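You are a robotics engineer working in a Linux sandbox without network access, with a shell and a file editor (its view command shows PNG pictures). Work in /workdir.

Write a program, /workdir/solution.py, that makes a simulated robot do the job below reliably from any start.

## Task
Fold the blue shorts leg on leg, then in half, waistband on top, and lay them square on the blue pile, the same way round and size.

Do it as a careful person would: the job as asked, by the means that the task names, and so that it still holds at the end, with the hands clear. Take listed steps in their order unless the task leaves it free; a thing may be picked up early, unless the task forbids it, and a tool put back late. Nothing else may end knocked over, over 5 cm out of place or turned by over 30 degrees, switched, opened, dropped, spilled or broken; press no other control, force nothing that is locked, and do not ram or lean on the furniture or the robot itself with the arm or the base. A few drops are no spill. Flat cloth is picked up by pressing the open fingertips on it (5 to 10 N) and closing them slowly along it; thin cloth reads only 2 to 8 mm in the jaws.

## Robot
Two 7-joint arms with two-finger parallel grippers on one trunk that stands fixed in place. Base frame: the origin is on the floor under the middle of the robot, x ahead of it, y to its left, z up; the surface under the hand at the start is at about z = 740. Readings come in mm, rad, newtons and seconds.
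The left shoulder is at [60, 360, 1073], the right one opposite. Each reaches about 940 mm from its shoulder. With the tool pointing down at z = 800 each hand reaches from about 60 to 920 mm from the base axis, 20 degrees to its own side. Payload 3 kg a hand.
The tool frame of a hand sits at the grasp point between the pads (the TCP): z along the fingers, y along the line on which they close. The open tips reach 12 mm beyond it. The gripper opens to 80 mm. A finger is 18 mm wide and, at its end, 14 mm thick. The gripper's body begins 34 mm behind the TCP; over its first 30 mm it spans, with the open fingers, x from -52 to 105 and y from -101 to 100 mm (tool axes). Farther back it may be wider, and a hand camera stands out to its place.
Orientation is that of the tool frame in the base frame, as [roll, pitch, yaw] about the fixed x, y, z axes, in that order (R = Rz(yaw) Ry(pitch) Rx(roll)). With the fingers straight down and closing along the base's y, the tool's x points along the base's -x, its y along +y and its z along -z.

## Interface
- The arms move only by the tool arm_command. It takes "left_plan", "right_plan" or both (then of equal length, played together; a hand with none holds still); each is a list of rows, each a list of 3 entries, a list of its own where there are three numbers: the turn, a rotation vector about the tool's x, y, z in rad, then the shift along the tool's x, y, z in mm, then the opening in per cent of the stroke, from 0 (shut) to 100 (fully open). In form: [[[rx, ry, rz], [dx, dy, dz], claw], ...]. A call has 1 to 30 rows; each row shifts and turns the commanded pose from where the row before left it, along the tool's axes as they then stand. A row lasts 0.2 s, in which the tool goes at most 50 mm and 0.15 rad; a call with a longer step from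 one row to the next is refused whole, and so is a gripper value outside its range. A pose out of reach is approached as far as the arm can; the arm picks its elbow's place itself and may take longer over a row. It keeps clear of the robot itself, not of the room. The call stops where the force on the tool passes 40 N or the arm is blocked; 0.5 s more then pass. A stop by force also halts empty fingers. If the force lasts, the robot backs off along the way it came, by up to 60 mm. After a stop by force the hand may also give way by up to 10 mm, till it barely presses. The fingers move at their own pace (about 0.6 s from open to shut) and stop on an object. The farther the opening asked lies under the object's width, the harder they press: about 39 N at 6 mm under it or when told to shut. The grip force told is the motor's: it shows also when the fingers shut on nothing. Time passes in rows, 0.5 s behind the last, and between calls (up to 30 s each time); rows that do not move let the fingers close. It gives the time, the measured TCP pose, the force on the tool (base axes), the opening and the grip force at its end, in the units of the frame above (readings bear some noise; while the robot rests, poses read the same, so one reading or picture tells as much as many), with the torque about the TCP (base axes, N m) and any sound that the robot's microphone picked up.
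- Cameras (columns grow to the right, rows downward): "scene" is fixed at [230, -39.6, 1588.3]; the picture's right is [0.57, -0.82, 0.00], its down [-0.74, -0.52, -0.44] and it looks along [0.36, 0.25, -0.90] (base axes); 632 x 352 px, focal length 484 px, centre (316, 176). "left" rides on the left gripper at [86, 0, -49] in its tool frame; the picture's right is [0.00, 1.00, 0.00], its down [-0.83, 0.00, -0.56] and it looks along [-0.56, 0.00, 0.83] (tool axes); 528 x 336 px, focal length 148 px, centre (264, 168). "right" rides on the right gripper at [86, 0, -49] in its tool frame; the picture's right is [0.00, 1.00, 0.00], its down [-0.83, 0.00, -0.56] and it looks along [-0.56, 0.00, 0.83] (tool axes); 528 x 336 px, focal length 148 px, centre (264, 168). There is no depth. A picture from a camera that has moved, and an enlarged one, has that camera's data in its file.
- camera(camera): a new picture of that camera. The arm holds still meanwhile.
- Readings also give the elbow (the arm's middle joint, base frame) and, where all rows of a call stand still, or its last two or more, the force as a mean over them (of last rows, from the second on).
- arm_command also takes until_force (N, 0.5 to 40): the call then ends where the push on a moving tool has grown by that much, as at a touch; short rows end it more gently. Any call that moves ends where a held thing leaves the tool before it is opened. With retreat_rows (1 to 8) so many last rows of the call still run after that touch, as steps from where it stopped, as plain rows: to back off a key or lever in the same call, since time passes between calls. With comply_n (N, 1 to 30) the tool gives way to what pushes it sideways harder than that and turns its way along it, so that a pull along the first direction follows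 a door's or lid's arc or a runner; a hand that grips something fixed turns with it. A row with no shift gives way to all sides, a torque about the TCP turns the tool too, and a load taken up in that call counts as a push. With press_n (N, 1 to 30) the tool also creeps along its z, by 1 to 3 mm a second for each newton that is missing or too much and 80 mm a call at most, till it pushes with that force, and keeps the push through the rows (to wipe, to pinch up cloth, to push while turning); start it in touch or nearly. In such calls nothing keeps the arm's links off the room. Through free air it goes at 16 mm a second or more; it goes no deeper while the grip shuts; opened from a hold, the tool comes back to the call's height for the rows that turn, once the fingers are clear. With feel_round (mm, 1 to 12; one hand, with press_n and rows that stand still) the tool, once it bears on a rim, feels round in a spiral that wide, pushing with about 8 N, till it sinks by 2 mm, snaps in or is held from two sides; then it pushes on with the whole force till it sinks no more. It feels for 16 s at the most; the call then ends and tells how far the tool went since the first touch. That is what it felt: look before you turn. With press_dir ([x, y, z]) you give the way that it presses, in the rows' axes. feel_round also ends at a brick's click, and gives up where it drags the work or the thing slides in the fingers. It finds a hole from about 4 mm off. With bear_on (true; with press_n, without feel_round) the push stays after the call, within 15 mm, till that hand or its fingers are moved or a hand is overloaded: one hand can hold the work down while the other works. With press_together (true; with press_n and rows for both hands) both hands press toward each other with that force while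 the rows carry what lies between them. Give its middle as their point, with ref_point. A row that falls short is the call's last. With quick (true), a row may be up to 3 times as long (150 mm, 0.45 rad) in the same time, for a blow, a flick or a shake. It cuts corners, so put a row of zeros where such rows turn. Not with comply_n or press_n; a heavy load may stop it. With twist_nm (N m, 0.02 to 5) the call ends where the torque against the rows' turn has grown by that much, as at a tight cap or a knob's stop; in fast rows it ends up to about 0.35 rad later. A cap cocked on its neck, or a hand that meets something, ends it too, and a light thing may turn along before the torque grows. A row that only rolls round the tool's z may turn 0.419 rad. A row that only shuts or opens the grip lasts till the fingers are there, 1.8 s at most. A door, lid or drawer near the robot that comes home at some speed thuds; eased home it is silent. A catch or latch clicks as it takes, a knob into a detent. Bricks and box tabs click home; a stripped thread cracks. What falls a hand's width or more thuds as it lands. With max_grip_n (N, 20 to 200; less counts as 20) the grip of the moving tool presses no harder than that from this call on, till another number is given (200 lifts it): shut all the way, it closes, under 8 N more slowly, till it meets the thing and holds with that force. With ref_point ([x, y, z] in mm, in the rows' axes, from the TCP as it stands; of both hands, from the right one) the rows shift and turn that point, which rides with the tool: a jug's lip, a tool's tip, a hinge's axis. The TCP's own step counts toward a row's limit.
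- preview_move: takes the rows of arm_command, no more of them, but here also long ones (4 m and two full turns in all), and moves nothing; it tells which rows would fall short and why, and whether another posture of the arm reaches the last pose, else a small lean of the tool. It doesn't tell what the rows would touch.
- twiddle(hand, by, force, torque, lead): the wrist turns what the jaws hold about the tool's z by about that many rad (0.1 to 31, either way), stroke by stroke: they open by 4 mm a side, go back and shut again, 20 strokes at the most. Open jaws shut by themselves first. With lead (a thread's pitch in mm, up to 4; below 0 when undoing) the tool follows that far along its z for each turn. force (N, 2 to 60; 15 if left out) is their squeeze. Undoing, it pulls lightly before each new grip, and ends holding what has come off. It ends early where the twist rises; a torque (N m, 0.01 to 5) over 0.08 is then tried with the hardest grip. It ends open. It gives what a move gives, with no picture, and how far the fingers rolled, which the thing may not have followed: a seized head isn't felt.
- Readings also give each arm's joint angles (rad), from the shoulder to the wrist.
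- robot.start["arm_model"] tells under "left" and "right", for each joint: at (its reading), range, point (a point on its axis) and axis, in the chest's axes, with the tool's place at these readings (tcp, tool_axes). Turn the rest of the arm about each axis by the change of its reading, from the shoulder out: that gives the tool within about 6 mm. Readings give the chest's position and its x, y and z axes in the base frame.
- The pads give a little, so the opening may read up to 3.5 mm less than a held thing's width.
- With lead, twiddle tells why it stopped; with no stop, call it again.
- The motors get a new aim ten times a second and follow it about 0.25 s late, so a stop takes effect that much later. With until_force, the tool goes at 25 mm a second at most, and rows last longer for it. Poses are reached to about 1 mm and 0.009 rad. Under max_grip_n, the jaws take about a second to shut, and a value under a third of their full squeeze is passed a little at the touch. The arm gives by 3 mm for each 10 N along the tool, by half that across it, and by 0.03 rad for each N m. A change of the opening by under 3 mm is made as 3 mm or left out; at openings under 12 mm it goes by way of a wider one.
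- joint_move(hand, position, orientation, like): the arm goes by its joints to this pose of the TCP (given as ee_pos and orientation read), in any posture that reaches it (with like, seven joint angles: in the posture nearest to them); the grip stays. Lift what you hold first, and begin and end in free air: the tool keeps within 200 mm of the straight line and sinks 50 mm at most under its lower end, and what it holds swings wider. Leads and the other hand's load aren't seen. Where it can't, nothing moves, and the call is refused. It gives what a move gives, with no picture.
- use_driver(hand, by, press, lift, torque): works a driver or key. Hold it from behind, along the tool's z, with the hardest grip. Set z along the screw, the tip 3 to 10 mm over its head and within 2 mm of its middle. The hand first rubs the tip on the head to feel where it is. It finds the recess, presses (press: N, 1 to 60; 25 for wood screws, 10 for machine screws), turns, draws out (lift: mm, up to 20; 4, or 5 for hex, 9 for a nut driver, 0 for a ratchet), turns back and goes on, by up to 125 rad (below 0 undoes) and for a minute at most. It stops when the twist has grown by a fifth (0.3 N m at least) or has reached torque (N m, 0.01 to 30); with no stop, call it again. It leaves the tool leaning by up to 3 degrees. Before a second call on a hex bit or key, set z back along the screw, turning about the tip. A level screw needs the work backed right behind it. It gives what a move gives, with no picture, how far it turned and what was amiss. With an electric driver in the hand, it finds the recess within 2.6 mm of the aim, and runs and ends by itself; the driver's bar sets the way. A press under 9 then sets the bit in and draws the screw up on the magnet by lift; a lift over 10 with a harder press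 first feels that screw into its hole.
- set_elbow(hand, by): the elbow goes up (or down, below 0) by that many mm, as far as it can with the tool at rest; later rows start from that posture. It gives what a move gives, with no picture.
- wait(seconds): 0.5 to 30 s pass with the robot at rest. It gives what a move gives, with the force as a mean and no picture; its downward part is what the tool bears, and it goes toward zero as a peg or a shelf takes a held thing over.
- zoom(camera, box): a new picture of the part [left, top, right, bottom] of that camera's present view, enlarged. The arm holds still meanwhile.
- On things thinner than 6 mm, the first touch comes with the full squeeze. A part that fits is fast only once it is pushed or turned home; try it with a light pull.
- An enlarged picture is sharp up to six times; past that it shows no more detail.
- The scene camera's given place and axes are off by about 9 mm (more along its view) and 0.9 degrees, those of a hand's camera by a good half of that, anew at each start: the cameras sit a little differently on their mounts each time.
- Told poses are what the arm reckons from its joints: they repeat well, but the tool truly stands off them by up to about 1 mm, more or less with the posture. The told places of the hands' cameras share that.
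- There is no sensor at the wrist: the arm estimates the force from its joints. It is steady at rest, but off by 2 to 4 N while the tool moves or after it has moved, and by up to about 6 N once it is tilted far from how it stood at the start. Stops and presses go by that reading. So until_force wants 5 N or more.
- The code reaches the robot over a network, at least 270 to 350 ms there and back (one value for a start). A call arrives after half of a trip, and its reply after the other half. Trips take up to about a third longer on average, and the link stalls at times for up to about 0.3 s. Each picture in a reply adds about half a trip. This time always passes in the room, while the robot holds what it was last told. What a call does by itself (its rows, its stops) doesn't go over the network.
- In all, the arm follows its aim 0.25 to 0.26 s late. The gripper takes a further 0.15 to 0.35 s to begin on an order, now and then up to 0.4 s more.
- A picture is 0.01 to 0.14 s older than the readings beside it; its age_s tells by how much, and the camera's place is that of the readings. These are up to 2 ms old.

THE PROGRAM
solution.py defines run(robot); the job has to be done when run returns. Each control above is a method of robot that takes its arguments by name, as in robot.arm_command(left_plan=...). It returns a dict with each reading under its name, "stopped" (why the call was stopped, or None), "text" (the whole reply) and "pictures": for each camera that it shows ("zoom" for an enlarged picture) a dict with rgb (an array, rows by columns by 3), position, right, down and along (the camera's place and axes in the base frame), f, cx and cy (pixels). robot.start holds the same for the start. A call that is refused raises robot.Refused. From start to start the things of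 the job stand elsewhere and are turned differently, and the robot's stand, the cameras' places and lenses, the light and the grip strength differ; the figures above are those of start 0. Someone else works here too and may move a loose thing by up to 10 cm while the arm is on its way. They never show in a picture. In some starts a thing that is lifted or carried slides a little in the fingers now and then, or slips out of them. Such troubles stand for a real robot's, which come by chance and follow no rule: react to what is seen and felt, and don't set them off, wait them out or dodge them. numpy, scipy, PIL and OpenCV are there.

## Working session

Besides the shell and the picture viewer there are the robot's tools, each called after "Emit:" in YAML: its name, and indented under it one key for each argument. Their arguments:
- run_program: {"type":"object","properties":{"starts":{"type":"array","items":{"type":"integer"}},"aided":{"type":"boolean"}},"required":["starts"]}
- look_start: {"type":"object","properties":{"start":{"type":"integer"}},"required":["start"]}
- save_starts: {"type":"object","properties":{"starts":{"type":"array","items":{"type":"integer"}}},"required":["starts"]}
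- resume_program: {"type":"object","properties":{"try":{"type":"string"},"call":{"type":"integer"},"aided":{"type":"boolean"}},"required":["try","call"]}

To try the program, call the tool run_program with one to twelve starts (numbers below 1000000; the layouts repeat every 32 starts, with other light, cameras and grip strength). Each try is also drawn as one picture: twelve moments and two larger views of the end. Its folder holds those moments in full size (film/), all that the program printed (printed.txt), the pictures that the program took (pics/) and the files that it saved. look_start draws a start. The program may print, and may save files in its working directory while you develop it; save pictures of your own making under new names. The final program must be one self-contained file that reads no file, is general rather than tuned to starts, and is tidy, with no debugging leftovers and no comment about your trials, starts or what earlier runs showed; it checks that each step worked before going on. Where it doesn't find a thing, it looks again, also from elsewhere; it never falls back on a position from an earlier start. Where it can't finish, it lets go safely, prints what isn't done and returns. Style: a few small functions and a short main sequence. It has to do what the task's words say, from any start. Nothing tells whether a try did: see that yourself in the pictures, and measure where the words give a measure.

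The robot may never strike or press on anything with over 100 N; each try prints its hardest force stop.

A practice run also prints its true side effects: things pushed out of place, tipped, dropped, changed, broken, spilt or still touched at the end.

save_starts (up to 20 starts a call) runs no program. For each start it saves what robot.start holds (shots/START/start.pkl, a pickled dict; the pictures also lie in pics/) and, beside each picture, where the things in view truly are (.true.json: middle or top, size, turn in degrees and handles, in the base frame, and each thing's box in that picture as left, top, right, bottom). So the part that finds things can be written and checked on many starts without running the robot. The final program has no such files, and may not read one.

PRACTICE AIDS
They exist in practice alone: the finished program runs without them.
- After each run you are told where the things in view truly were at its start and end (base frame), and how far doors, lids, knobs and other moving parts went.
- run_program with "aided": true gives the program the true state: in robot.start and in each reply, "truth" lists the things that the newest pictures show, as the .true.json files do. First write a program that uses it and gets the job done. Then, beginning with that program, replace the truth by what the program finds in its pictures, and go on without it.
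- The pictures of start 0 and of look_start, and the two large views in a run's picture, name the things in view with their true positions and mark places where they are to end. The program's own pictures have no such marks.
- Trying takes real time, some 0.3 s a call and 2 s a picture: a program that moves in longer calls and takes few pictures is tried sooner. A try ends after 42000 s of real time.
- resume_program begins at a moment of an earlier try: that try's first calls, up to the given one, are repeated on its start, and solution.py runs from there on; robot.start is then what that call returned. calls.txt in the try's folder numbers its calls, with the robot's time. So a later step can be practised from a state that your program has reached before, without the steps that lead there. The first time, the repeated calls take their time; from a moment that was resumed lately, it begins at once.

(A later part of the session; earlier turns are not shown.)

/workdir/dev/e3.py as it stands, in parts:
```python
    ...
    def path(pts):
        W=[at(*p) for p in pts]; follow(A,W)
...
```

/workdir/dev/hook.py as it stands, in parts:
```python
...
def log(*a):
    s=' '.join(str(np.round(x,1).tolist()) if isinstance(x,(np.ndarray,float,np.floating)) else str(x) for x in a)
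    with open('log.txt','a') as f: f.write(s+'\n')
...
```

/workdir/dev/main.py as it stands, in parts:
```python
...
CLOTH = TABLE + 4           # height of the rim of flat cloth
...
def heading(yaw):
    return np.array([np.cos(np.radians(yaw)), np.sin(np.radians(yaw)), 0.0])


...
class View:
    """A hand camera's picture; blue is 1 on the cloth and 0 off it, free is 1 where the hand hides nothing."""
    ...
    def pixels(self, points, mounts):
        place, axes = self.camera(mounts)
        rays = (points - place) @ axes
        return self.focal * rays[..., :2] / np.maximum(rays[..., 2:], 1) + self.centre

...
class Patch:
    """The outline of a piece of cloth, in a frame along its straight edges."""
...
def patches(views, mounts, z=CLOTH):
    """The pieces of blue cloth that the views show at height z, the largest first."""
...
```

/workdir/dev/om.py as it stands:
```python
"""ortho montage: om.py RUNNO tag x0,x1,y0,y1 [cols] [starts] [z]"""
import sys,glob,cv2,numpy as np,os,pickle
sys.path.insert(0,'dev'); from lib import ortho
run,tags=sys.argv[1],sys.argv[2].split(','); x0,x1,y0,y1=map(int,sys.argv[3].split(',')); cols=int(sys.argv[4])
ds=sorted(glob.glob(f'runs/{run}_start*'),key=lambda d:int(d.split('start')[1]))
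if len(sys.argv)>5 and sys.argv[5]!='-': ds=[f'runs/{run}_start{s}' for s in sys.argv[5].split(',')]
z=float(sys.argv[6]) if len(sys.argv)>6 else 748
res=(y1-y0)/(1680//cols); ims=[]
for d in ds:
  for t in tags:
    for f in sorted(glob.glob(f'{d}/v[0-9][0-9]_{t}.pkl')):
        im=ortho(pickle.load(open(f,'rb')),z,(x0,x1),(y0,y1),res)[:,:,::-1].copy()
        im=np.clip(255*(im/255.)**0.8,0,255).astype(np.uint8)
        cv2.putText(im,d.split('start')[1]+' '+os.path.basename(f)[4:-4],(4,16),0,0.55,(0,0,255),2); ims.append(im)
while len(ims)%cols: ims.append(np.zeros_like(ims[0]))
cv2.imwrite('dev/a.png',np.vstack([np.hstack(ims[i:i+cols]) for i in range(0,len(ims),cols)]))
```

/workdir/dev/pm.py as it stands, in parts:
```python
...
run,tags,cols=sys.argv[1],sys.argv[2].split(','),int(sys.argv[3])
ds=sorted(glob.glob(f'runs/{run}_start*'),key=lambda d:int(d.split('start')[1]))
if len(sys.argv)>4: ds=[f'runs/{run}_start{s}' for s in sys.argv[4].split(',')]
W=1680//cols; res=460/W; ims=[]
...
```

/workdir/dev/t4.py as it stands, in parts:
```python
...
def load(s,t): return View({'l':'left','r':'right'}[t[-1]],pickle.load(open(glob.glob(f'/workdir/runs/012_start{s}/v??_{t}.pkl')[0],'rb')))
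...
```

Emit:
run_program:
  starts: [0,2,6,10,15,16,19,20,25,26,30,31]
  aided: true

```text
start 0: the program ran to its end; ended at 152 s after 65 calls; force stops 0; side effects: none; picture: runs/014_start0/film.png
truly, at the start (base frame, mm): blue shorts middle [578.0, 70.0, 743.0], its own corners (two of the hem, then the upper outer ends) [[340.0, 387.0, 746.0], [340.0, -247.0, 746.0], [820.0, -128.0, 747.0], [819.0, 265.0, 751.0]], the middle of its top edge [820.0, 70.0, 742.0], 100% lying open; folded blue shorts middle [525.0, -464.0, 764.0], turned -83.0 degrees; folded blue shorts middle [518.0, -462.0, 748.0], turned -86.0 degrees
truly, at the end (base frame, mm): blue shorts middle [518.0, -438.0, 781.0], its own corners (two of the hem, then the upper outer ends) [[593.0, -602.0, 773.0], [625.0, -576.0, 778.0], [670.0, -474.0, 772.0], [665.0, -485.0, 793.0]], the middle of its top edge [653.0, -303.0, 798.0], 31% lying open; folded blue shorts middle [525.0, -464.0, 764.0], turned -83.0 degrees; folded blue shorts middle [518.0, -462.0, 748.0], turned -86.0 degrees
The shorts are folded and lie on the pile.

start 2: the program ran to its end; ended at 138 s after 61 calls; force stops 0; side effects: none; picture: runs/014_start2/film.png
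truly, at the start (base frame, mm): blue shorts middle [533.0, 110.0, 743.0], its own corners (two of the hem, then the upper outer ends) [[309.0, 437.0, 746.0], [282.0, -196.0, 746.0], [766.0, -98.0, 747.0], [782.0, 294.0, 751.0]], the middle of its top edge [775.0, 100.0, 742.0], 100% lying open; folded blue shorts middle [496.0, -472.0, 764.0], turned -97.0 degrees; folded blue shorts middle [490.0, -464.0, 748.0], turned -100.0 degrees
truly, at the end (base frame, mm): blue shorts middle [461.0, -430.0, 781.0], its own corners (two of the hem, then the upper outer ends) [[533.0, -588.0, 772.0], [543.0, -579.0, 776.0], [618.0, -482.0, 770.0], [607.0, -494.0, 786.0]], the middle of its top edge [619.0, -313.0, 791.0], 30% lying open; folded blue shorts middle [466.0, -449.0, 764.0], turned -89.0 degrees; folded blue shorts middle [458.0, -452.0, 748.0], turned -92.0 degrees
Not done: the shorts do not lie square on the pile (out by 38 mm)

start 6: the program ran to its end; ended at 51 s after 28 calls; force stops 0; side effects: none; picture: runs/014_start6/film.png
truly, at the start (base frame, mm): blue shorts middle [528.0, 170.0, 743.0], its own corners (two of the hem, then the upper outer ends) [[290.0, 487.0, 746.0], [290.0, -147.0, 746.0], [770.0, -28.0, 747.0], [769.0, 365.0, 751.0]], the middle of its top edge [770.0, 170.0, 742.0], 100% lying open; folded blue shorts middle [443.0, -354.0, 764.0], turned -89.0 degrees; folded blue shorts middle [435.0, -357.0, 748.0], turned -91.0 degrees
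truly, at the end (base frame, mm): blue shorts middle [521.0, 131.0, 742.0], its own corners (two of the hem, then the upper outer ends) [[287.0, 450.0, 745.0], [282.0, -184.0, 742.0], [762.0, -68.0, 745.0], [761.0, 326.0, 750.0]], the middle of its top edge [762.0, 131.0, 742.0], 100% lying open
Not done: a move ended 31 mm short (out of reach)

start 10: the program ran to its end; ended at 143 s after 58 calls; force stops 0; side effects: none; picture: runs/014_start10/film.png
truly, at the start (base frame, mm): blue shorts middle [563.0, 101.0, 743.0], its own corners (two of the hem, then the upper outer ends) [[322.0, 416.0, 746.0], [329.0, -218.0, 746.0], [807.0, -94.0, 747.0], [802.0, 298.0, 751.0]], the middle of its top edge [805.0, 104.0, 742.0], 100% lying open; folded blue shorts middle [506.0, -449.0, 764.0], turned -101.0 degrees; folded blue shorts middle [503.0, -439.0, 748.0], turned -103.0 degrees
truly, at the end (base frame, mm): blue shorts middle [493.0, -418.0, 781.0], its own corners (two of the hem, then the upper outer ends) [[536.0, -595.0, 774.0], [546.0, -575.0, 780.0], [640.0, -491.0, 772.0], [620.0, -522.0, 788.0]], the middle of its top edge [671.0, -343.0, 792.0], 32% lying open; folded blue shorts middle [496.0, -444.0, 764.0], turned -99.0 degrees; folded blue shorts middle [492.0, -436.0, 748.0], turned -102.0 degrees
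The shorts are folded and lie on the pile.

start 15: the program ran to its end; ended at 51 s after 28 calls; force stops 0; side effects: none; picture: runs/014_start15/film.png
truly, at the start (base frame, mm): blue shorts middle [578.0, 170.0, 743.0], its own corners (two of the hem, then the upper outer ends) [[340.0, 487.0, 746.0], [340.0, -147.0, 746.0], [820.0, -28.0, 747.0], [819.0, 365.0, 751.0]], the middle of its top edge [820.0, 170.0, 742.0], 100% lying open
truly, at the end (base frame, mm): blue shorts middle [531.0, 143.0, 742.0], its own corners (two of the hem, then the upper outer ends) [[301.0, 463.0, 744.0], [289.0, -167.0, 742.0], [770.0, -57.0, 745.0], [771.0, 337.0, 749.0]], the middle of its top edge [771.0, 142.0, 742.0], 100% lying open
Not done: a move ended 31 mm short (out of reach)

start 16: the program ran to its end; ended at 74 s after 36 calls; force stops 0; side effects: none; picture: runs/014_start16/film.png
truly, at the start (base frame, mm): blue shorts middle [559.0, 220.0, 743.0], its own corners (two of the hem, then the upper outer ends) [[344.0, 553.0, 746.0], [300.0, -79.0, 747.0], [786.0, 6.0, 747.0], [813.0, 397.0, 751.0]], the middle of its top edge [800.0, 203.0, 742.0], 100% lying open; folded blue shorts middle [522.0, -339.0, 764.0], turned -88.0 degrees; folded blue shorts middle [514.0, -340.0, 748.0], turned -90.0 degrees
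truly, at the end (base frame, mm): blue shorts middle [576.0, 77.0, 745.0], its own corners (two of the hem, then the upper outer ends) [[619.0, 404.0, 743.0], [299.0, -162.0, 744.0], [777.0, -47.0, 744.0], [768.0, -36.0, 764.0]], the middle of its top edge [777.0, 120.0, 762.0], 73% lying open; folded blue shorts middle [522.0, -339.0, 764.0], turned -88.0 degrees; folded blue shorts middle [514.0, -340.0, 748.0], turned -90.0 degrees
Not done: a hand does not hold the cloth

start 19: the program ran to its end; ended at 143 s after 61 calls; force stops 0; side effects: none; picture: runs/014_start19/film.png
truly, at the start (base frame, mm): blue shorts middle [625.0, 177.0, 743.0], its own corners (two of the hem, then the upper outer ends) [[351.0, 463.0, 746.0], [427.0, -166.0, 746.0], [889.0, 9.0, 747.0], [841.0, 399.0, 751.0]], the middle of its top edge [865.0, 206.0, 742.0], 100% lying open
truly, at the end (base frame, mm): blue shorts middle [673.0, -404.0, 781.0], its own corners (two of the hem, then the upper outer ends) [[783.0, -553.0, 773.0], [783.0, -534.0, 784.0], [829.0, -404.0, 772.0], [829.0, -443.0, 791.0]], the middle of its top edge [794.0, -260.0, 787.0], 31% lying open; folded blue shorts middle [686.0, -441.0, 764.0], turned -82.0 degrees; folded blue shorts middle [680.0, -438.0, 748.0], turned -85.0 degrees
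The shorts are folded and lie on the pile.

start 20: the program ran to its end; ended at 133 s after 58 calls; force stops 0; side effects: none; picture: runs/014_start20/film.png
truly, at the start (base frame, mm): blue shorts middle [572.0, 222.0, 743.0], its own corners (two of the hem, then the upper outer ends) [[337.0, 542.0, 746.0], [331.0, -92.0, 746.0], [811.0, 21.0, 747.0], [815.0, 414.0, 751.0]], the middle of its top edge [814.0, 220.0, 742.0], 100% lying open; folded blue shorts middle [478.0, -407.0, 764.0], turned -86.0 degrees
truly, at the end (base frame, mm): blue shorts middle [466.0, -390.0, 781.0], its own corners (two of the hem, then the upper outer ends) [[558.0, -541.0, 767.0], [574.0, -537.0, 777.0], [607.0, -457.0, 775.0], [604.0, -445.0, 795.0]], the middle of its top edge [612.0, -268.0, 790.0], 29% lying open; folded blue shorts middle [478.0, -407.0, 764.0], turned -86.0 degrees; folded blue shorts middle [471.0, -407.0, 748.0], turned -89.0 degrees
The shorts are folded and lie on the pile.

start 25: the program ran to its end; ended at 138 s after 61 calls; force stops 0; side effects: none; picture: runs/014_start25/film.png
truly, at the start (base frame, mm): blue shorts middle [620.0, 112.0, 743.0], its own corners (two of the hem, then the upper outer ends) [[381.0, 428.0, 747.0], [383.0, -206.0, 747.0], [862.0, -85.0, 747.0], [860.0, 307.0, 751.0]], the middle of its top edge [862.0, 113.0, 742.0], 100% lying open; folded blue shorts middle [603.0, -481.0, 764.0], turned -84.0 degrees; folded blue shorts middle [596.0, -480.0, 748.0], turned -86.0 degrees
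truly, at the end (base frame, mm): blue shorts middle [591.0, -455.0, 781.0], its own corners (two of the hem, then the upper outer ends) [[682.0, -599.0, 774.0], [707.0, -570.0, 781.0], [749.0, -495.0, 773.0], [739.0, -512.0, 787.0]], the middle of its top edge [734.0, -331.0, 796.0], 31% lying open; folded blue shorts middle [603.0, -481.0, 764.0], turned -84.0 degrees; folded blue shorts middle [596.0, -480.0, 748.0], turned -86.0 degrees
The shorts are folded and lie on the pile.

start 26: the program ran to its end; ended at 136 s after 58 calls; force stops 0; side effects: none; picture: runs/014_start26/film.png
truly, at the start (base frame, mm): blue shorts middle [551.0, 101.0, 743.0], its own corners (two of the hem, then the upper outer ends) [[316.0, 421.0, 747.0], [310.0, -213.0, 746.0], [790.0, -99.0, 747.0], [794.0, 293.0, 751.0]], the middle of its top edge [793.0, 99.0, 742.0], 100% lying open; folded blue shorts middle [646.0, -454.0, 764.0], turned -93.0 degrees
truly, at the end (base frame, mm): blue shorts middle [636.0, -424.0, 782.0], its own corners (two of the hem, then the upper outer ends) [[733.0, -571.0, 760.0], [754.0, -570.0, 770.0], [761.0, -484.0, 777.0], [758.0, -500.0, 794.0]], the middle of its top edge [770.0, -317.0, 795.0], 29% lying open; folded blue shorts middle [645.0, -454.0, 764.0], turned -93.0 degrees; folded blue shorts middle [636.0, -450.0, 748.0], turned -96.0 degrees
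The shorts are folded and lie on the pile.

start 30: the program ran to its end; ended at 132 s after 58 calls; force stops 0; side effects: none; picture: runs/014_start30/film.png
truly, at the start (base frame, mm): blue shorts middle [528.0, 170.0, 743.0], its own corners (two of the hem, then the upper outer ends) [[290.0, 487.0, 746.0], [290.0, -147.0, 746.0], [770.0, -28.0, 747.0], [769.0, 365.0, 751.0]], the middle of its top edge [770.0, 170.0, 742.0], 100% lying open; folded blue shorts middle [534.0, -373.0, 764.0], turned -109.0 degrees; folded blue shorts middle [537.0, -360.0, 748.0], turned -111.0 degrees
truly, at the end (base frame, mm): blue shorts middle [529.0, -346.0, 781.0], its own corners (two of the hem, then the upper outer ends) [[543.0, -518.0, 773.0], [557.0, -515.0, 792.0], [657.0, -449.0, 773.0], [643.0, -457.0, 787.0]], the middle of its top edge [716.0, -291.0, 794.0], 31% lying open; folded blue shorts middle [532.0, -369.0, 764.0], turned -107.0 degrees; folded blue shorts middle [534.0, -357.0, 748.0], turned -109.0 degrees
The shorts are folded and lie on the pile.

start 31: the program ran to its end; ended at 159 s after 62 calls; force stops 0; side effects: none; picture: runs/014_start31/film.png
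truly, at the start (base frame, mm): blue shorts middle [556.0, 213.0, 743.0], its own corners (two of the hem, then the upper outer ends) [[297.0, 513.0, 746.0], [341.0, -120.0, 746.0], [811.0, 32.0, 747.0], [783.0, 424.0, 751.0]], the middle of its top edge [797.0, 230.0, 742.0], 100% lying open; folded blue shorts middle [612.0, -397.0, 764.0], turned -89.0 degrees; folded blue shorts middle [604.0, -400.0, 748.0], turned -92.0 degrees
truly, at the end (base frame, mm): blue shorts middle [589.0, -368.0, 782.0], its own corners (two of the hem, then the upper outer ends) [[684.0, -523.0, 753.0], [716.0, -510.0, 774.0], [715.0, -412.0, 777.0], [721.0, -423.0, 792.0]], the middle of its top edge [714.0, -238.0, 794.0], 29% lying open; folded blue shorts middle [599.0, -389.0, 764.0], turned -85.0 degrees; folded blue shorts middle [592.0, -388.0, 748.0], turned -87.0 degrees
The shorts are folded and lie on the pile.
```

```bash
cd /workdir; for s in 0 2 6 10 15 16 19 20 25 26 30 31; do echo "== $s"; grep -E "^(SQUARE|PINCH|FOLDED|STRIP|PILE|OVER|END)" runs/014_start$s/log.txt | sed -e 's/, /,/g' | cut -c1-150; done
```

```text
== 0
SQUARE o[296,95] yaw 0.5 size [469,622] ([[-3,317,743],[1,-314,744],[472,-197,745],[476,197,749],[474,2,742]],757.0)
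PINCH {'left': 6.8,'right': 2.2}
PINCH {'right': 3.2}
FOLDED 1153.2 ([[0,-257,751],[-5,-315,743],[469,-194,744],[470,-183,768],[466,-7,758]],775.0)
PILE o[389,-472] yaw 5.75 size [268,302] rim 766.3 ([2,-6],7.0,[525.0,-464.0,764.0])
STRIP o[293,-76] yaw -10.25 size [472,326] ([[-22,-334,751],[-31,-296,741],[446,-294,742],[445,-295,762],[494,-119,761]],767.0)
PINCH {'left': 6.8,'right': 7.2}
PILE o[397,-467] yaw 5.75 size [263,295] rim 791.4 ([-4,-10],7.0,[525.0,-464.0,764.0])
OVER far,left [9,1] near,right [-8,-8] ([[190,-150,773],[225,-128,778],[280,-31,772],[274,-41,793],[280,141,798]],804.0)
END 2129.3 151.6
== 2
SQUARE o[288,106] yaw -0.5 size [467,620] ([[0,316,744],[-5,-313,742],[476,-199,745],[472,195,750],[474,0,742]],757.0)
PINCH {'left': 4.5,'right': 3.9}
FOLDED 946.0 ([[-14,-262,754],[-3,-317,743],[475,-198,745],[469,-180,764],[474,-8,755]],776.0)
PILE o[362,-448] yaw -7.75 size [269,304] rim 763.1 ([2,-5],-7.0,[496.0,-472.0,764.0])
STRIP o[286,-61] yaw -10.0 size [460,307] ([[-26,-321,750],[-28,-307,742],[449,-297,744],[445,-286,763],[496,-119,758]],767.0)
PINCH {'left': 7.8,'right': 8.5}
PILE o[340,-440] yaw 0.0 size [268,276] rim 792.4 ([-8,-9],1.0,[466.0,-449.0,764.0])
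OVER far,left [-25,19] near,right [38,-23] ([[188,-115,772],[197,-105,776],[258,1,770],[249,-12,786],[237,169,791]],810.0)
END 1973.6 137.9
== 6
SQUARE o[286,133] yaw 0.0 size [470,626] ([[1,317,745],[-4,-317,742],[476,-201,745],[475,193,750],[476,-2,742]],757.0)
END 330.1 51.2
== 10
SQUARE o[292,98] yaw 0.0 size [464,620] ([[-6,317,744],[-5,-311,744],[469,-196,745],[469,198,749],[470,3,742]],757.0)
PINCH {'left': 5.3,'right': 4.8}
FOLDED 977.0 ([[-14,-247,750],[-4,-309,743],[474,-193,744],[465,-184,772],[473,-17,763]],772.0)
PILE o[377,-418] yaw -11.25 size [267,302] rim 765.4 ([0,-5],-11.0,[506.0,-449.0,764.0])
STRIP o[294,-72] yaw -5.75 size [462,324] ([[-13,-333,747],[-17,-298,742],[465,-250,743],[456,-264,758],[492,-85,764]],764.0)
PINCH {'left': 8.4,'right': 8.7}
PILE o[373,-413] yaw -10.5 size [269,278] rim 795.7 ([-8,-9],-9.0,[496.0,-444.0,764.0])
OVER far,left [2,-4] near,right [7,-19] ([[191,-143,774],[197,-121,780],[273,-20,772],[259,-55,788],[274,131,792]],806.0)
END 2095.5 143.3
== 15
SQUARE o[297,144] yaw -0.5 size [468,624] ([[1,319,744],[-6,-311,742],[474,-197,745],[472,197,749],[474,2,742]],757.0)
END 351.4 50.7
== 16
SQUARE o[286,147] yaw -0.5 size [469,626] ([[2,318,744],[-3,-316,743],[476,-199,745],[474,195,750],[476,0,742]],757.0)
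PINCH {'left': 5.0,'right': 0.0}
PINCH {'right': 33.9}
END 1102.3 73.3
== 19
SQUARE o[344,128] yaw 0.0 size [470,624] ([[3,318,745],[-4,-314,742],[475,-201,745],[475,194,750],[475,-2,742]],757.0)
PINCH {'left': 5.3,'right': 3.3}
FOLDED 1020.6 ([[1,-256,750],[-3,-315,742],[474,-195,745],[468,-179,772],[472,-13,761]],772.0)
PILE o[559,-453] yaw 3.0 size [269,298] rim 764.3 ([1,-1],4.0,[695.0,-447.0,764.0])
STRIP o[335,-59] yaw -9.75 size [464,327] ([[-24,-347,757],[-32,-314,739],[446,-295,742],[435,-306,759],[486,-132,764]],765.0)
PINCH {'left': 8.4,'right': 8.4}
PILE o[558,-446] yaw 9.25 size [263,296] rim 791.9 ([-4,-15],8.0,[686.0,-441.0,764.0])
OVER far,left [-5,7] near,right [13,-22] ([[218,-112,773],[219,-93,784],[272,34,772],[270,-4,791],[244,180,787]],809.0)
END 2152.1 142.7
== 20
SQUARE o[293,109] yaw -0.25 size [469,622] ([[3,316,744],[-7,-317,742],[475,-205,745],[475,190,750],[475,-6,742]],757.0)
PINCH {'left': 5.0,'right': 4.5}
FOLDED 999.8 ([[24,-312,775],[-5,-321,742],[474,-203,744],[471,-183,764],[474,-8,752]],775.0)
PILE o[345,-407] yaw 3.0 size [265,297] rim 768.0 ([1,-7],4.0,[478.0,-407.0,764.0])
STRIP o[292,-56] yaw -9.0 size [472,302] ([[-18,-316,752],[-31,-299,738],[450,-301,744],[452,-284,763],[502,-116,755]],766.0)
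PINCH {'left': 8.1,'right': 9.8}
PILE o[355,-395] yaw 1.5 size [244,262] rim 809.5 ([1,-15],4.0,[478.0,-407.0,764.0])
OVER far,left [-1,-6] near,right [-10,-24] ([[206,-145,767],[222,-142,777],[259,-64,775],[257,-51,795],[274,125,790]],804.0)
END 1973.0 132.6
== 25
SQUARE o[297,104] yaw -0.25 size [470,624] ([[-2,316,744],[-5,-313,743],[472,-200,745],[473,194,749],[473,-1,742]],757.0)
PINCH {'left': 7.0,'right': 3.4}
FOLDED 982.5 ([[18,-334,766],[-3,-322,742],[473,-197,743],[470,-190,762],[470,-11,759]],766.0)
PILE o[467,-490] yaw 5.5 size [268,301] rim 766.6 ([2,-4],6.0,[603.0,-481.0,764.0])
STRIP o[297,-64] yaw -10.5 size [465,314] ([[-12,-327,758],[-29,-300,741],[451,-297,743],[450,-290,761],[499,-119,759]],765.0)
PINCH {'left': 8.3,'right': 9.4}
PILE o[479,-482] yaw 7.25 size [253,270] rim 812.8 ([-3,-15],6.0,[603.0,-481.0,764.0])
OVER far,left [3,-8] near,right [-9,-27] ([[203,-129,774],[231,-103,781],[280,-32,773],[269,-48,787],[281,132,796]],810.0)
END 1942.0 137.5
== 26
SQUARE o[296,103] yaw -0.25 size [467,622] ([[-1,315,744],[-2,-316,743],[472,-200,745],[473,194,750],[473,-1,742]],757.0)
PINCH {'left': 4.5,'right': 3.2}
FOLDED 912.9 ([[1,-261,760],[-2,-314,743],[475,-200,745],[474,-180,764],[478,-7,754]],774.0)
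PILE o[509,-438] yaw -4.25 size [268,300] rim 765.3 ([3,-6],-3.0,[646.0,-454.0,764.0])
STRIP o[294,-72] yaw 1.75 size [488,305] ([[14,-331,752],[-3,-314,742],[474,-204,742],[473,-203,762],[478,-24,761]],770.0)
PINCH {'left': 10.7,'right': 8.7}
PILE o[508,-445] yaw -0.25 size [270,301] rim 771.7 ([2,-9],-3.0,[645.0,-454.0,764.0])
OVER far,left [-4,-1] near,right [9,-4] ([[233,-116,760],[254,-113,770],[254,-27,777],[252,-43,794],[251,140,795]],809.0)
END 1967.8 136.3
== 30
SQUARE o[285,126] yaw -0.25 size [472,628] ([[0,317,744],[-4,-317,742],[476,-200,745],[474,194,750],[476,-1,742]],757.0)
PINCH {'left': 6.6,'right': 3.9}
FOLDED 941.6 ([[10,-314,772],[-4,-318,742],[473,-197,744],[469,-188,763],[471,-9,757]],772.0)
PILE o[408,-323] yaw -19.5 size [270,305] rim 763.7 ([1,-5],-19.0,[534.0,-373.0,764.0])
STRIP o[285,-39] yaw -5.75 size [467,310] ([[-7,-322,760],[-17,-307,742],[459,-258,743],[457,-252,762],[491,-77,759]],766.0)
PINCH {'left': 7.4,'right': 10.1}
PILE o[412,-314] yaw -19.75 size [269,285] rim 792.4 ([-3,-11],-17.0,[532.0,-369.0,764.0])
OVER far,left [8,-1] near,right [0,-19] ([[193,-139,773],[205,-132,792],[277,-36,773],[267,-48,787],[280,133,794]],804.0)
END 1927.6 131.9
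== 31
SQUARE o[286,105] yaw 0.0 size [472,626] ([[0,318,745],[-5,-315,742],[475,-201,745],[474,194,750],[475,-2,742]],757.0)
PINCH {'left': 6.1,'right': 2.1}
PINCH {'right': 2.9}
FOLDED 1329.9 ([[10,-264,755],[-7,-318,742],[473,-199,745],[474,-180,764],[471,-7,755]],774.0)
PILE o[476,-392] yaw -0.25 size [269,302] rim 765.2 ([1,-4],1.0,[612.0,-397.0,764.0])
STRIP o[284,-79] yaw 0.5 size [493,311] ([[13,-342,756],[-9,-316,742],[468,-223,742],[471,-221,760],[480,-40,760]],767.0)
PINCH {'left': 9.5,'right': 8.0}
PILE o[470,-389] yaw 2.75 size [253,289] rim 786.9 ([2,-7],5.0,[599.0,-389.0,764.0])
OVER far,left [-22,-3] near,right [14,-19] ([[208,-130,753],[240,-117,774],[239,-19,777],[245,-30,792],[237,155,794]],812.0)
END 2333.9 159.3
```

```bash
cd /workdir; for s in 6 15 16; do echo "== $s"; grep -E "^ +[0-9]+ (fold|start)" runs/014_start$s/log.txt | sed -e 's/, /,/g' | cut -c4-150; done; echo; grep -E "^ +[0-9]+ (smooth|carry)" runs/014_start2/log.txt | sed -e 's/, /,/g' | cut -c4-150; python3 dev/om.py 014 raw-r,strip-r 260,860,-300,200 6 0,2,10,19,20,25,26,30,31
```

```text
== 6
 23 fold  | [679,372,885] F[0,0,1] w40.0 | [406,53,902] F[0,0,0] w33.9 
 24 fold  | [739,312,825] F[0,1,1] w40.0 | [310,421,826] F[-1,0,0] w33.9 
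 25 fold  | [737,312,796] F[0,0,2] w40.0 | [307,420,785] F[-1,0,0] w33.9 
 26 start {'until_force': 12} | [737,311,796] F[0,0,2] w40.0 | [306,420,784] F[-1,0,0] w33.9 
 27 start  | [737,312,796] F[0,0,2] w48.1 | [306,420,784] F[-1,1,0] w48.1 
 28 start  | [736,312,913] F[0,1,1] w48.1 | [307,421,898] F[0,0,-1] w48.1 
== 15
 23 fold  | [689,379,885] F[1,0,2] w40.0 | [415,62,901] F[-1,-1,-1] w33.9 
 24 fold  | [750,319,825] F[0,2,1] w40.0 | [323,431,825] F[0,0,-2] w33.9 
 25 fold  | [748,320,796] F[0,-1,2] w40.0 | [321,430,786] F[0,0,0] w33.9 
 26 start {'until_force': 12} | [747,320,796] F[0,-1,1] w40.0 | [321,430,786] F[0,-1,-2] w33.9 
 27 start  | [747,320,796] F[0,-1,1] w48.0 | [321,430,786] F[0,-1,-2] w48.0 
 28 start  | [747,318,951] F[-1,0,0] w48.0 | [321,429,932] F[1,0,-2] w48.0 
== 16
 23 fold  | [680,382,883] F[0,-1,0] w40.0 | [406,66,902] F[-2,3,0] w33.9 
 24 fold  | [740,321,826] F[0,0,-3] w40.0 | [312,435,826] F[-2,1,-1] w33.9 
 25 fold  | [735,320,765] F[0,-1,-2] w40.0 | [310,434,786] F[0,2,0] w33.9 
 26 fold {'press_n': 9} | [741,320,758] F[0,0,-2] w40.0 | [315,437,775] F[-2,2,-1] w33.9 STOP stopped in row 6 (right hand): the arm was blocked (f
 27 fold {'press_n': 9} | [745,318,759] F[-2,-2,-1] w5.0 | [314,438,772] F[-1,2,0] w0.0 STOP stopped in row 1 (right hand): the arm was blocked (fo
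 28 fold  | [745,318,759] F[-2,-2,-1] w5.0 | [314,438,772] F[-1,2,0] w33.9 
 29 fold  | [745,318,759] F[0,-1,-1] w5.0 | [314,438,792] F[-1,3,-2] w33.9 
 30 fold  | [745,318,759] F[0,-1,-1] w5.0 | [312,437,783] F[-1,3,-1] w33.9 
 31 fold {'press_n': 11} | [745,318,759] F[0,-2,0] w5.0 | [314,437,777] F[-1,1,-2] w33.9 
 32 fold  | [744,119,923] F[0,-1,-4] w5.0 | [310,130,1022] F[0,2,0] w0.0 
 33 fold  | [742,-36,769] F[0,-1,-2] w5.0 | [309,-137,772] F[0,2,-1] w0.0 
 34 start {'until_force': 12} | [742,-36,769] F[0,-1,-2] w5.0 | [309,-137,771] F[0,2,0] w0.0 
 35 start  | [742,-36,769] F[1,-1,-3] w48.4 | [309,-137,771] F[0,2,0] w48.2 
 36 start  | [743,-36,990] F[1,-2,-4] w48.4 | [310,-136,989] F[-1,0,-3] w48.2 

 35 smooth  | [618,204,952] F[0,1,-1] w0.0 | [350,-218,812] F[-2,-1,-2] w48.3 
 36 smooth  | [618,203,951] F[0,1,0] w0.0 | [562,-188,812] F[-1,-1,-2] w48.3 
 37 smooth  | [618,203,951] F[-1,1,-2] w0.0 | [749,-106,811] F[-2,0,-2] w0.0 
 38 smooth  | [618,203,951] F[-1,2,-1] w0.0 | [749,-108,932] F[-2,-1,-2] w0.0 
 49 carry  | [500,11,827] F[-1,2,0] w79.7 | [462,-193,827] F[-1,-1,0] w79.9 
 50 carry  | [499,15,767] F[0,1,1] w79.7 | [463,-193,768] F[-1,0,0] w79.9 
 51 carry {'press_n': 10} | [500,10,759] F[-2,-2,11] w7.8 | [463,-192,757] F[-4,0,10] w8.5 
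 52 carry  | [501,11,1053] F[-1,-2,-2] w7.6 | [464,-196,1054] F[0,2,-2] w8.1 
 53 carry  | [661,-346,1058] F[-2,0,1] w7.1 | [665,-554,1058] F[-3,2,-2] w8.0 
 54 carry  | [414,-350,800] F[2,1,7] w7.6 | [386,-557,800] F[2,0,1] w8.3 
 55 carry  | [410,-350,963] F[-3,2,0] w48.3 | [386,-557,965] F[-3,0,-1] w48.4 
```

View /workdir/dev/a.png

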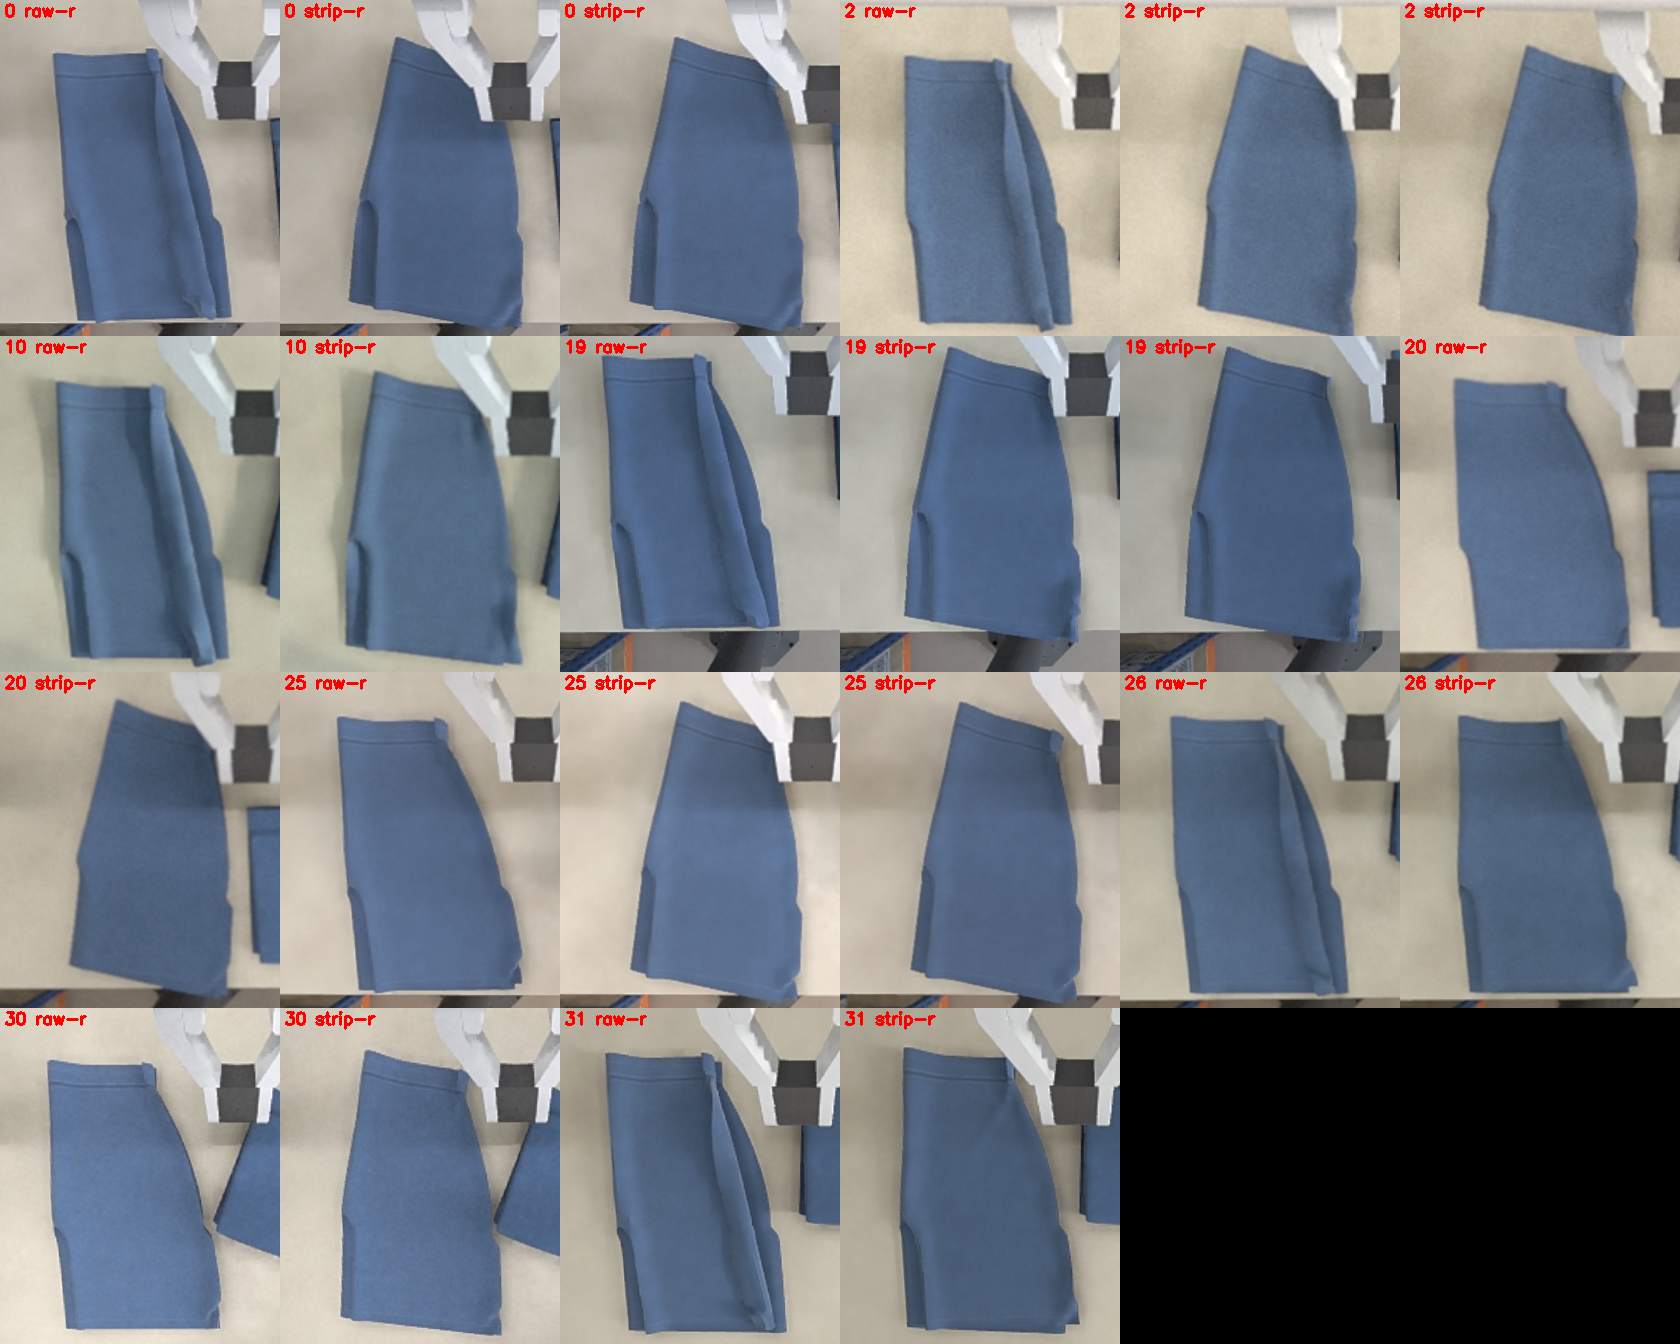

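```bash
cd /workdir; sed -n 22,26p runs/014_start6/calls.txt | cut -c1-700; grep STOP runs/014_start16/log.txt | cut -c90-; sed -n 26,27p runs/014_start16/calls.txt | cut -c1-200; grep -E "^at" runs/012_start{6,8,9,14}/log.txt
```

```text
22 34.2 s camera
23 38.0 s arm_command
24 42.5 s arm_command
25 44.9 s arm_command
26 46.7 s arm_command
 -1] w33.9 STOP stopped in row 6 (right hand): the arm was blocked (forearm on the other arm); the command
, 0] w0.0 STOP stopped in row 1 (right hand): the arm was blocked (forearm on the other arm); the command
26 48.9 s arm_command
27 51.4 s arm_command
runs/012_start6/log.txt:at | [733, 301, 790] Fz0.7 w0.0 | [299, 408, 764] Fz-0.9 w0.0 
runs/012_start8/log.txt:at | [733, 327, 765] Fz-0.3 w0.0 | [300, 433, 801] Fz-2.6 w0.0 
runs/012_start9/log.txt:at | [791, 292, 765] Fz0.4 w0.0 | [358, 398, 765] Fz-0.4 w0.0 
runs/012_start14/log.txt:at | [792, 316, 766] Fz-3.7 w0.0 | [358, 421, 767] Fz1.5 w0.0 
```

View /workdir/runs/014_start6/film.png

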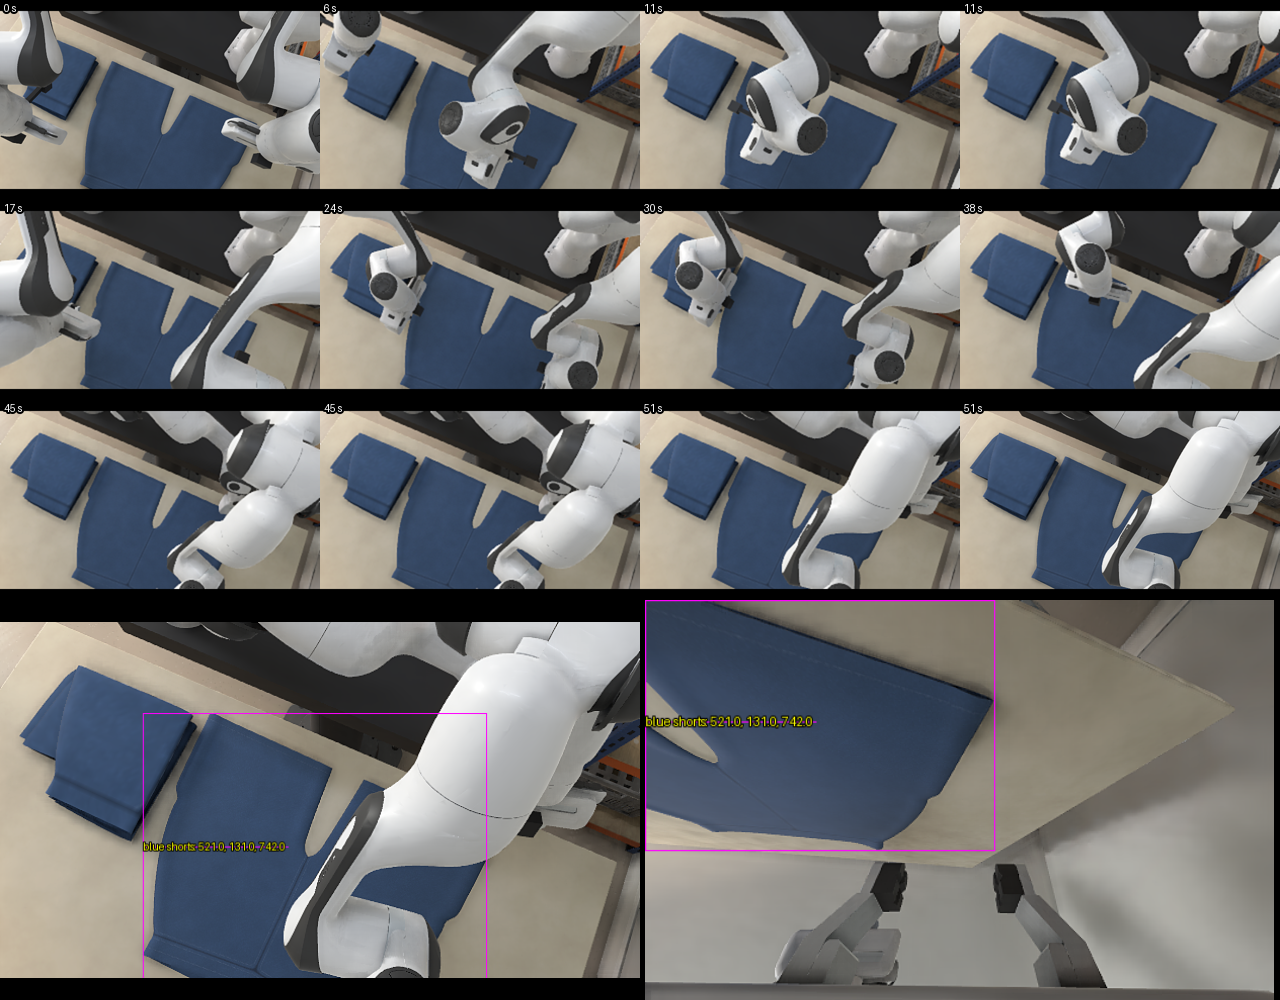

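```bash
cd /workdir; cat > dev/rm.py <<'E'
"""result montage in the pile's frame, calibrated: rm.py RUN [cols] [starts] [tag]"""
import sys,glob,cv2,numpy as np,os,pickle,re,ast
sys.path.insert(0,'dev'); from p1_see import *
run=sys.argv[1]; cols=int(sys.argv[2]) if len(sys.argv)>2 else 4
ds=sorted(glob.glob(f'runs/{run}_start*'),key=lambda d:int(d.split('start')[1]))
if len(sys.argv)>3 and sys.argv[3]!='-': ds=[f'runs/{run}_start{s}' for s in sys.argv[3].split(',')]
tag=sys.argv[4] if len(sys.argv)>4 else 'stack-r'
W=1680//cols; res=440/W; ims=[]
for d in ds:
    fs=sorted(glob.glob(f'{d}/v[0-9][0-9]_{tag}.pkl'))
    if not fs: continue
    L=[l for l in open(d+'/log.txt') if l.startswith('PILE')]
    m=re.search(r'\], ([-\d.]+), (\[[^\]]*\])\)',L[-1])
    if m: ps=float(m[1]); c=np.array(ast.literal_eval(m[2]))
    else:
        P=Patch(pickle.load(open(d+'/piles.pkl','rb'))[0][0]); ps=P.yaw+0.9; c=P.middle+2*P.u-5*P.v
    p=pickle.load(open(fs[0],'rb')); V=View(p['hand'],p); u,v=heading(ps),heading(ps+90)
    S,T=np.meshgrid(np.arange(185,-185,-res),np.arange(220,-220,-res)[:W],indexing='ij')
    q=V.pixels(np.array([c[0],c[1],785])+S[...,None]*u+T[...,None]*v,p['mounts']).astype(np.float32)
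    im=cv2.remap(p['rgb'],q,None,cv2.INTER_CUBIC)[:,:,::-1].copy(); im=np.clip(255*(im/255.)**0.75,0,255).astype(np.uint8)
    cv2.rectangle(im,(int((220-158.5)/res),int((185-139)/res)),(int((220+158.5)/res),int((185+139)/res)),(0,255,255),1)
    cv2.putText(im,d.split('start')[1],(4,16),0,0.55,(0,0,255),2); ims.append(im)
while len(ims)%cols: ims.append(np.zeros_like(ims[0]))
cv2.imwrite('dev/a.png',np.vstack([np.hstack(ims[i:i+cols]) for i in range(0,len(ims),cols)]))
E
python3 dev/rm.py 014 5
```

```text
(no output)
```

View /workdir/dev/a.png

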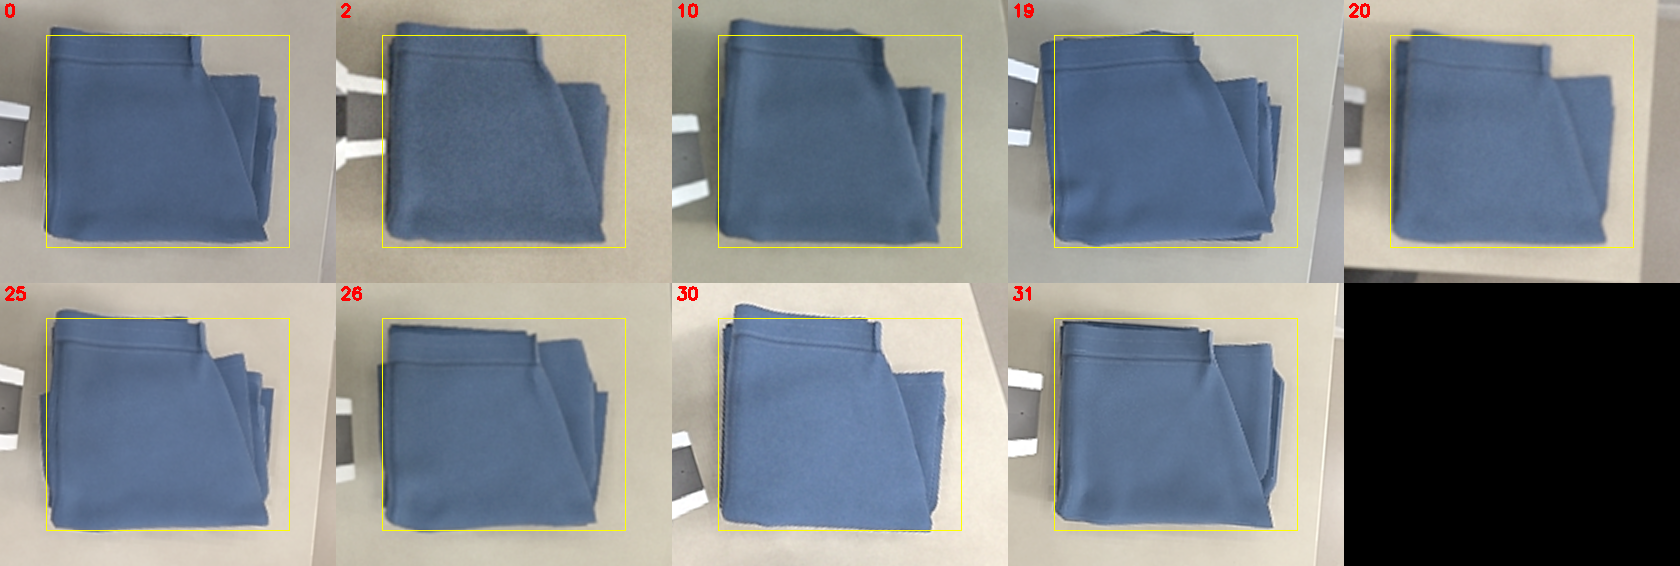

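```bash
cd /workdir; cat > dev/ol.py <<'E'
"""outlines on merged ortho: ol.py RUN tag starts [which pair]"""
import sys,glob,cv2,numpy as np,os,pickle
sys.path.insert(0,'dev'); from p1_see import *
run,tag=sys.argv[1:3]; ims=[]
for s in sys.argv[3].split(','):
    V=[]
    for h in 'lr':
        p=pickle.load(open(sorted(glob.glob(f'runs/{run}_start{s}/v??_{tag}-{h}.pkl'))[-1],'rb')); V.append(View(p['hand'],p)); m=p['mounts']
    P=patches(V,m); x,y=np.meshgrid(np.arange(880,240,-1.5),np.arange(300,-330,-1.5),indexing='ij'); G=np.dstack([x,y,x*0+CLOTH])
    for v in V:
        q=v.pixels(G,m).astype(np.float32); im=cv2.remap(v.rgb,q,None,cv2.INTER_LINEAR)[:,:,::-1]*(0.5+0.5*cv2.remap(v.free,q,None,0))[...,None]; im=np.ascontiguousarray(im.clip(0,255).astype(np.uint8))
        for p in P: cv2.polylines(im,[np.c_[(300-p.outline[:,1])/1.5,(880-p.outline[:,0])/1.5].round().astype(np.int32)],True,(0,255,255))
        ims.append(im)
while len(ims)%4: ims.append(ims[0]*0)
cv2.imwrite('dev/a.png',np.vstack([np.hstack(ims[i:i+4]) for i in range(0,len(ims),4)]))
E
python3 dev/ol.py 014 strip 26,31
```

```text
(no output)
```

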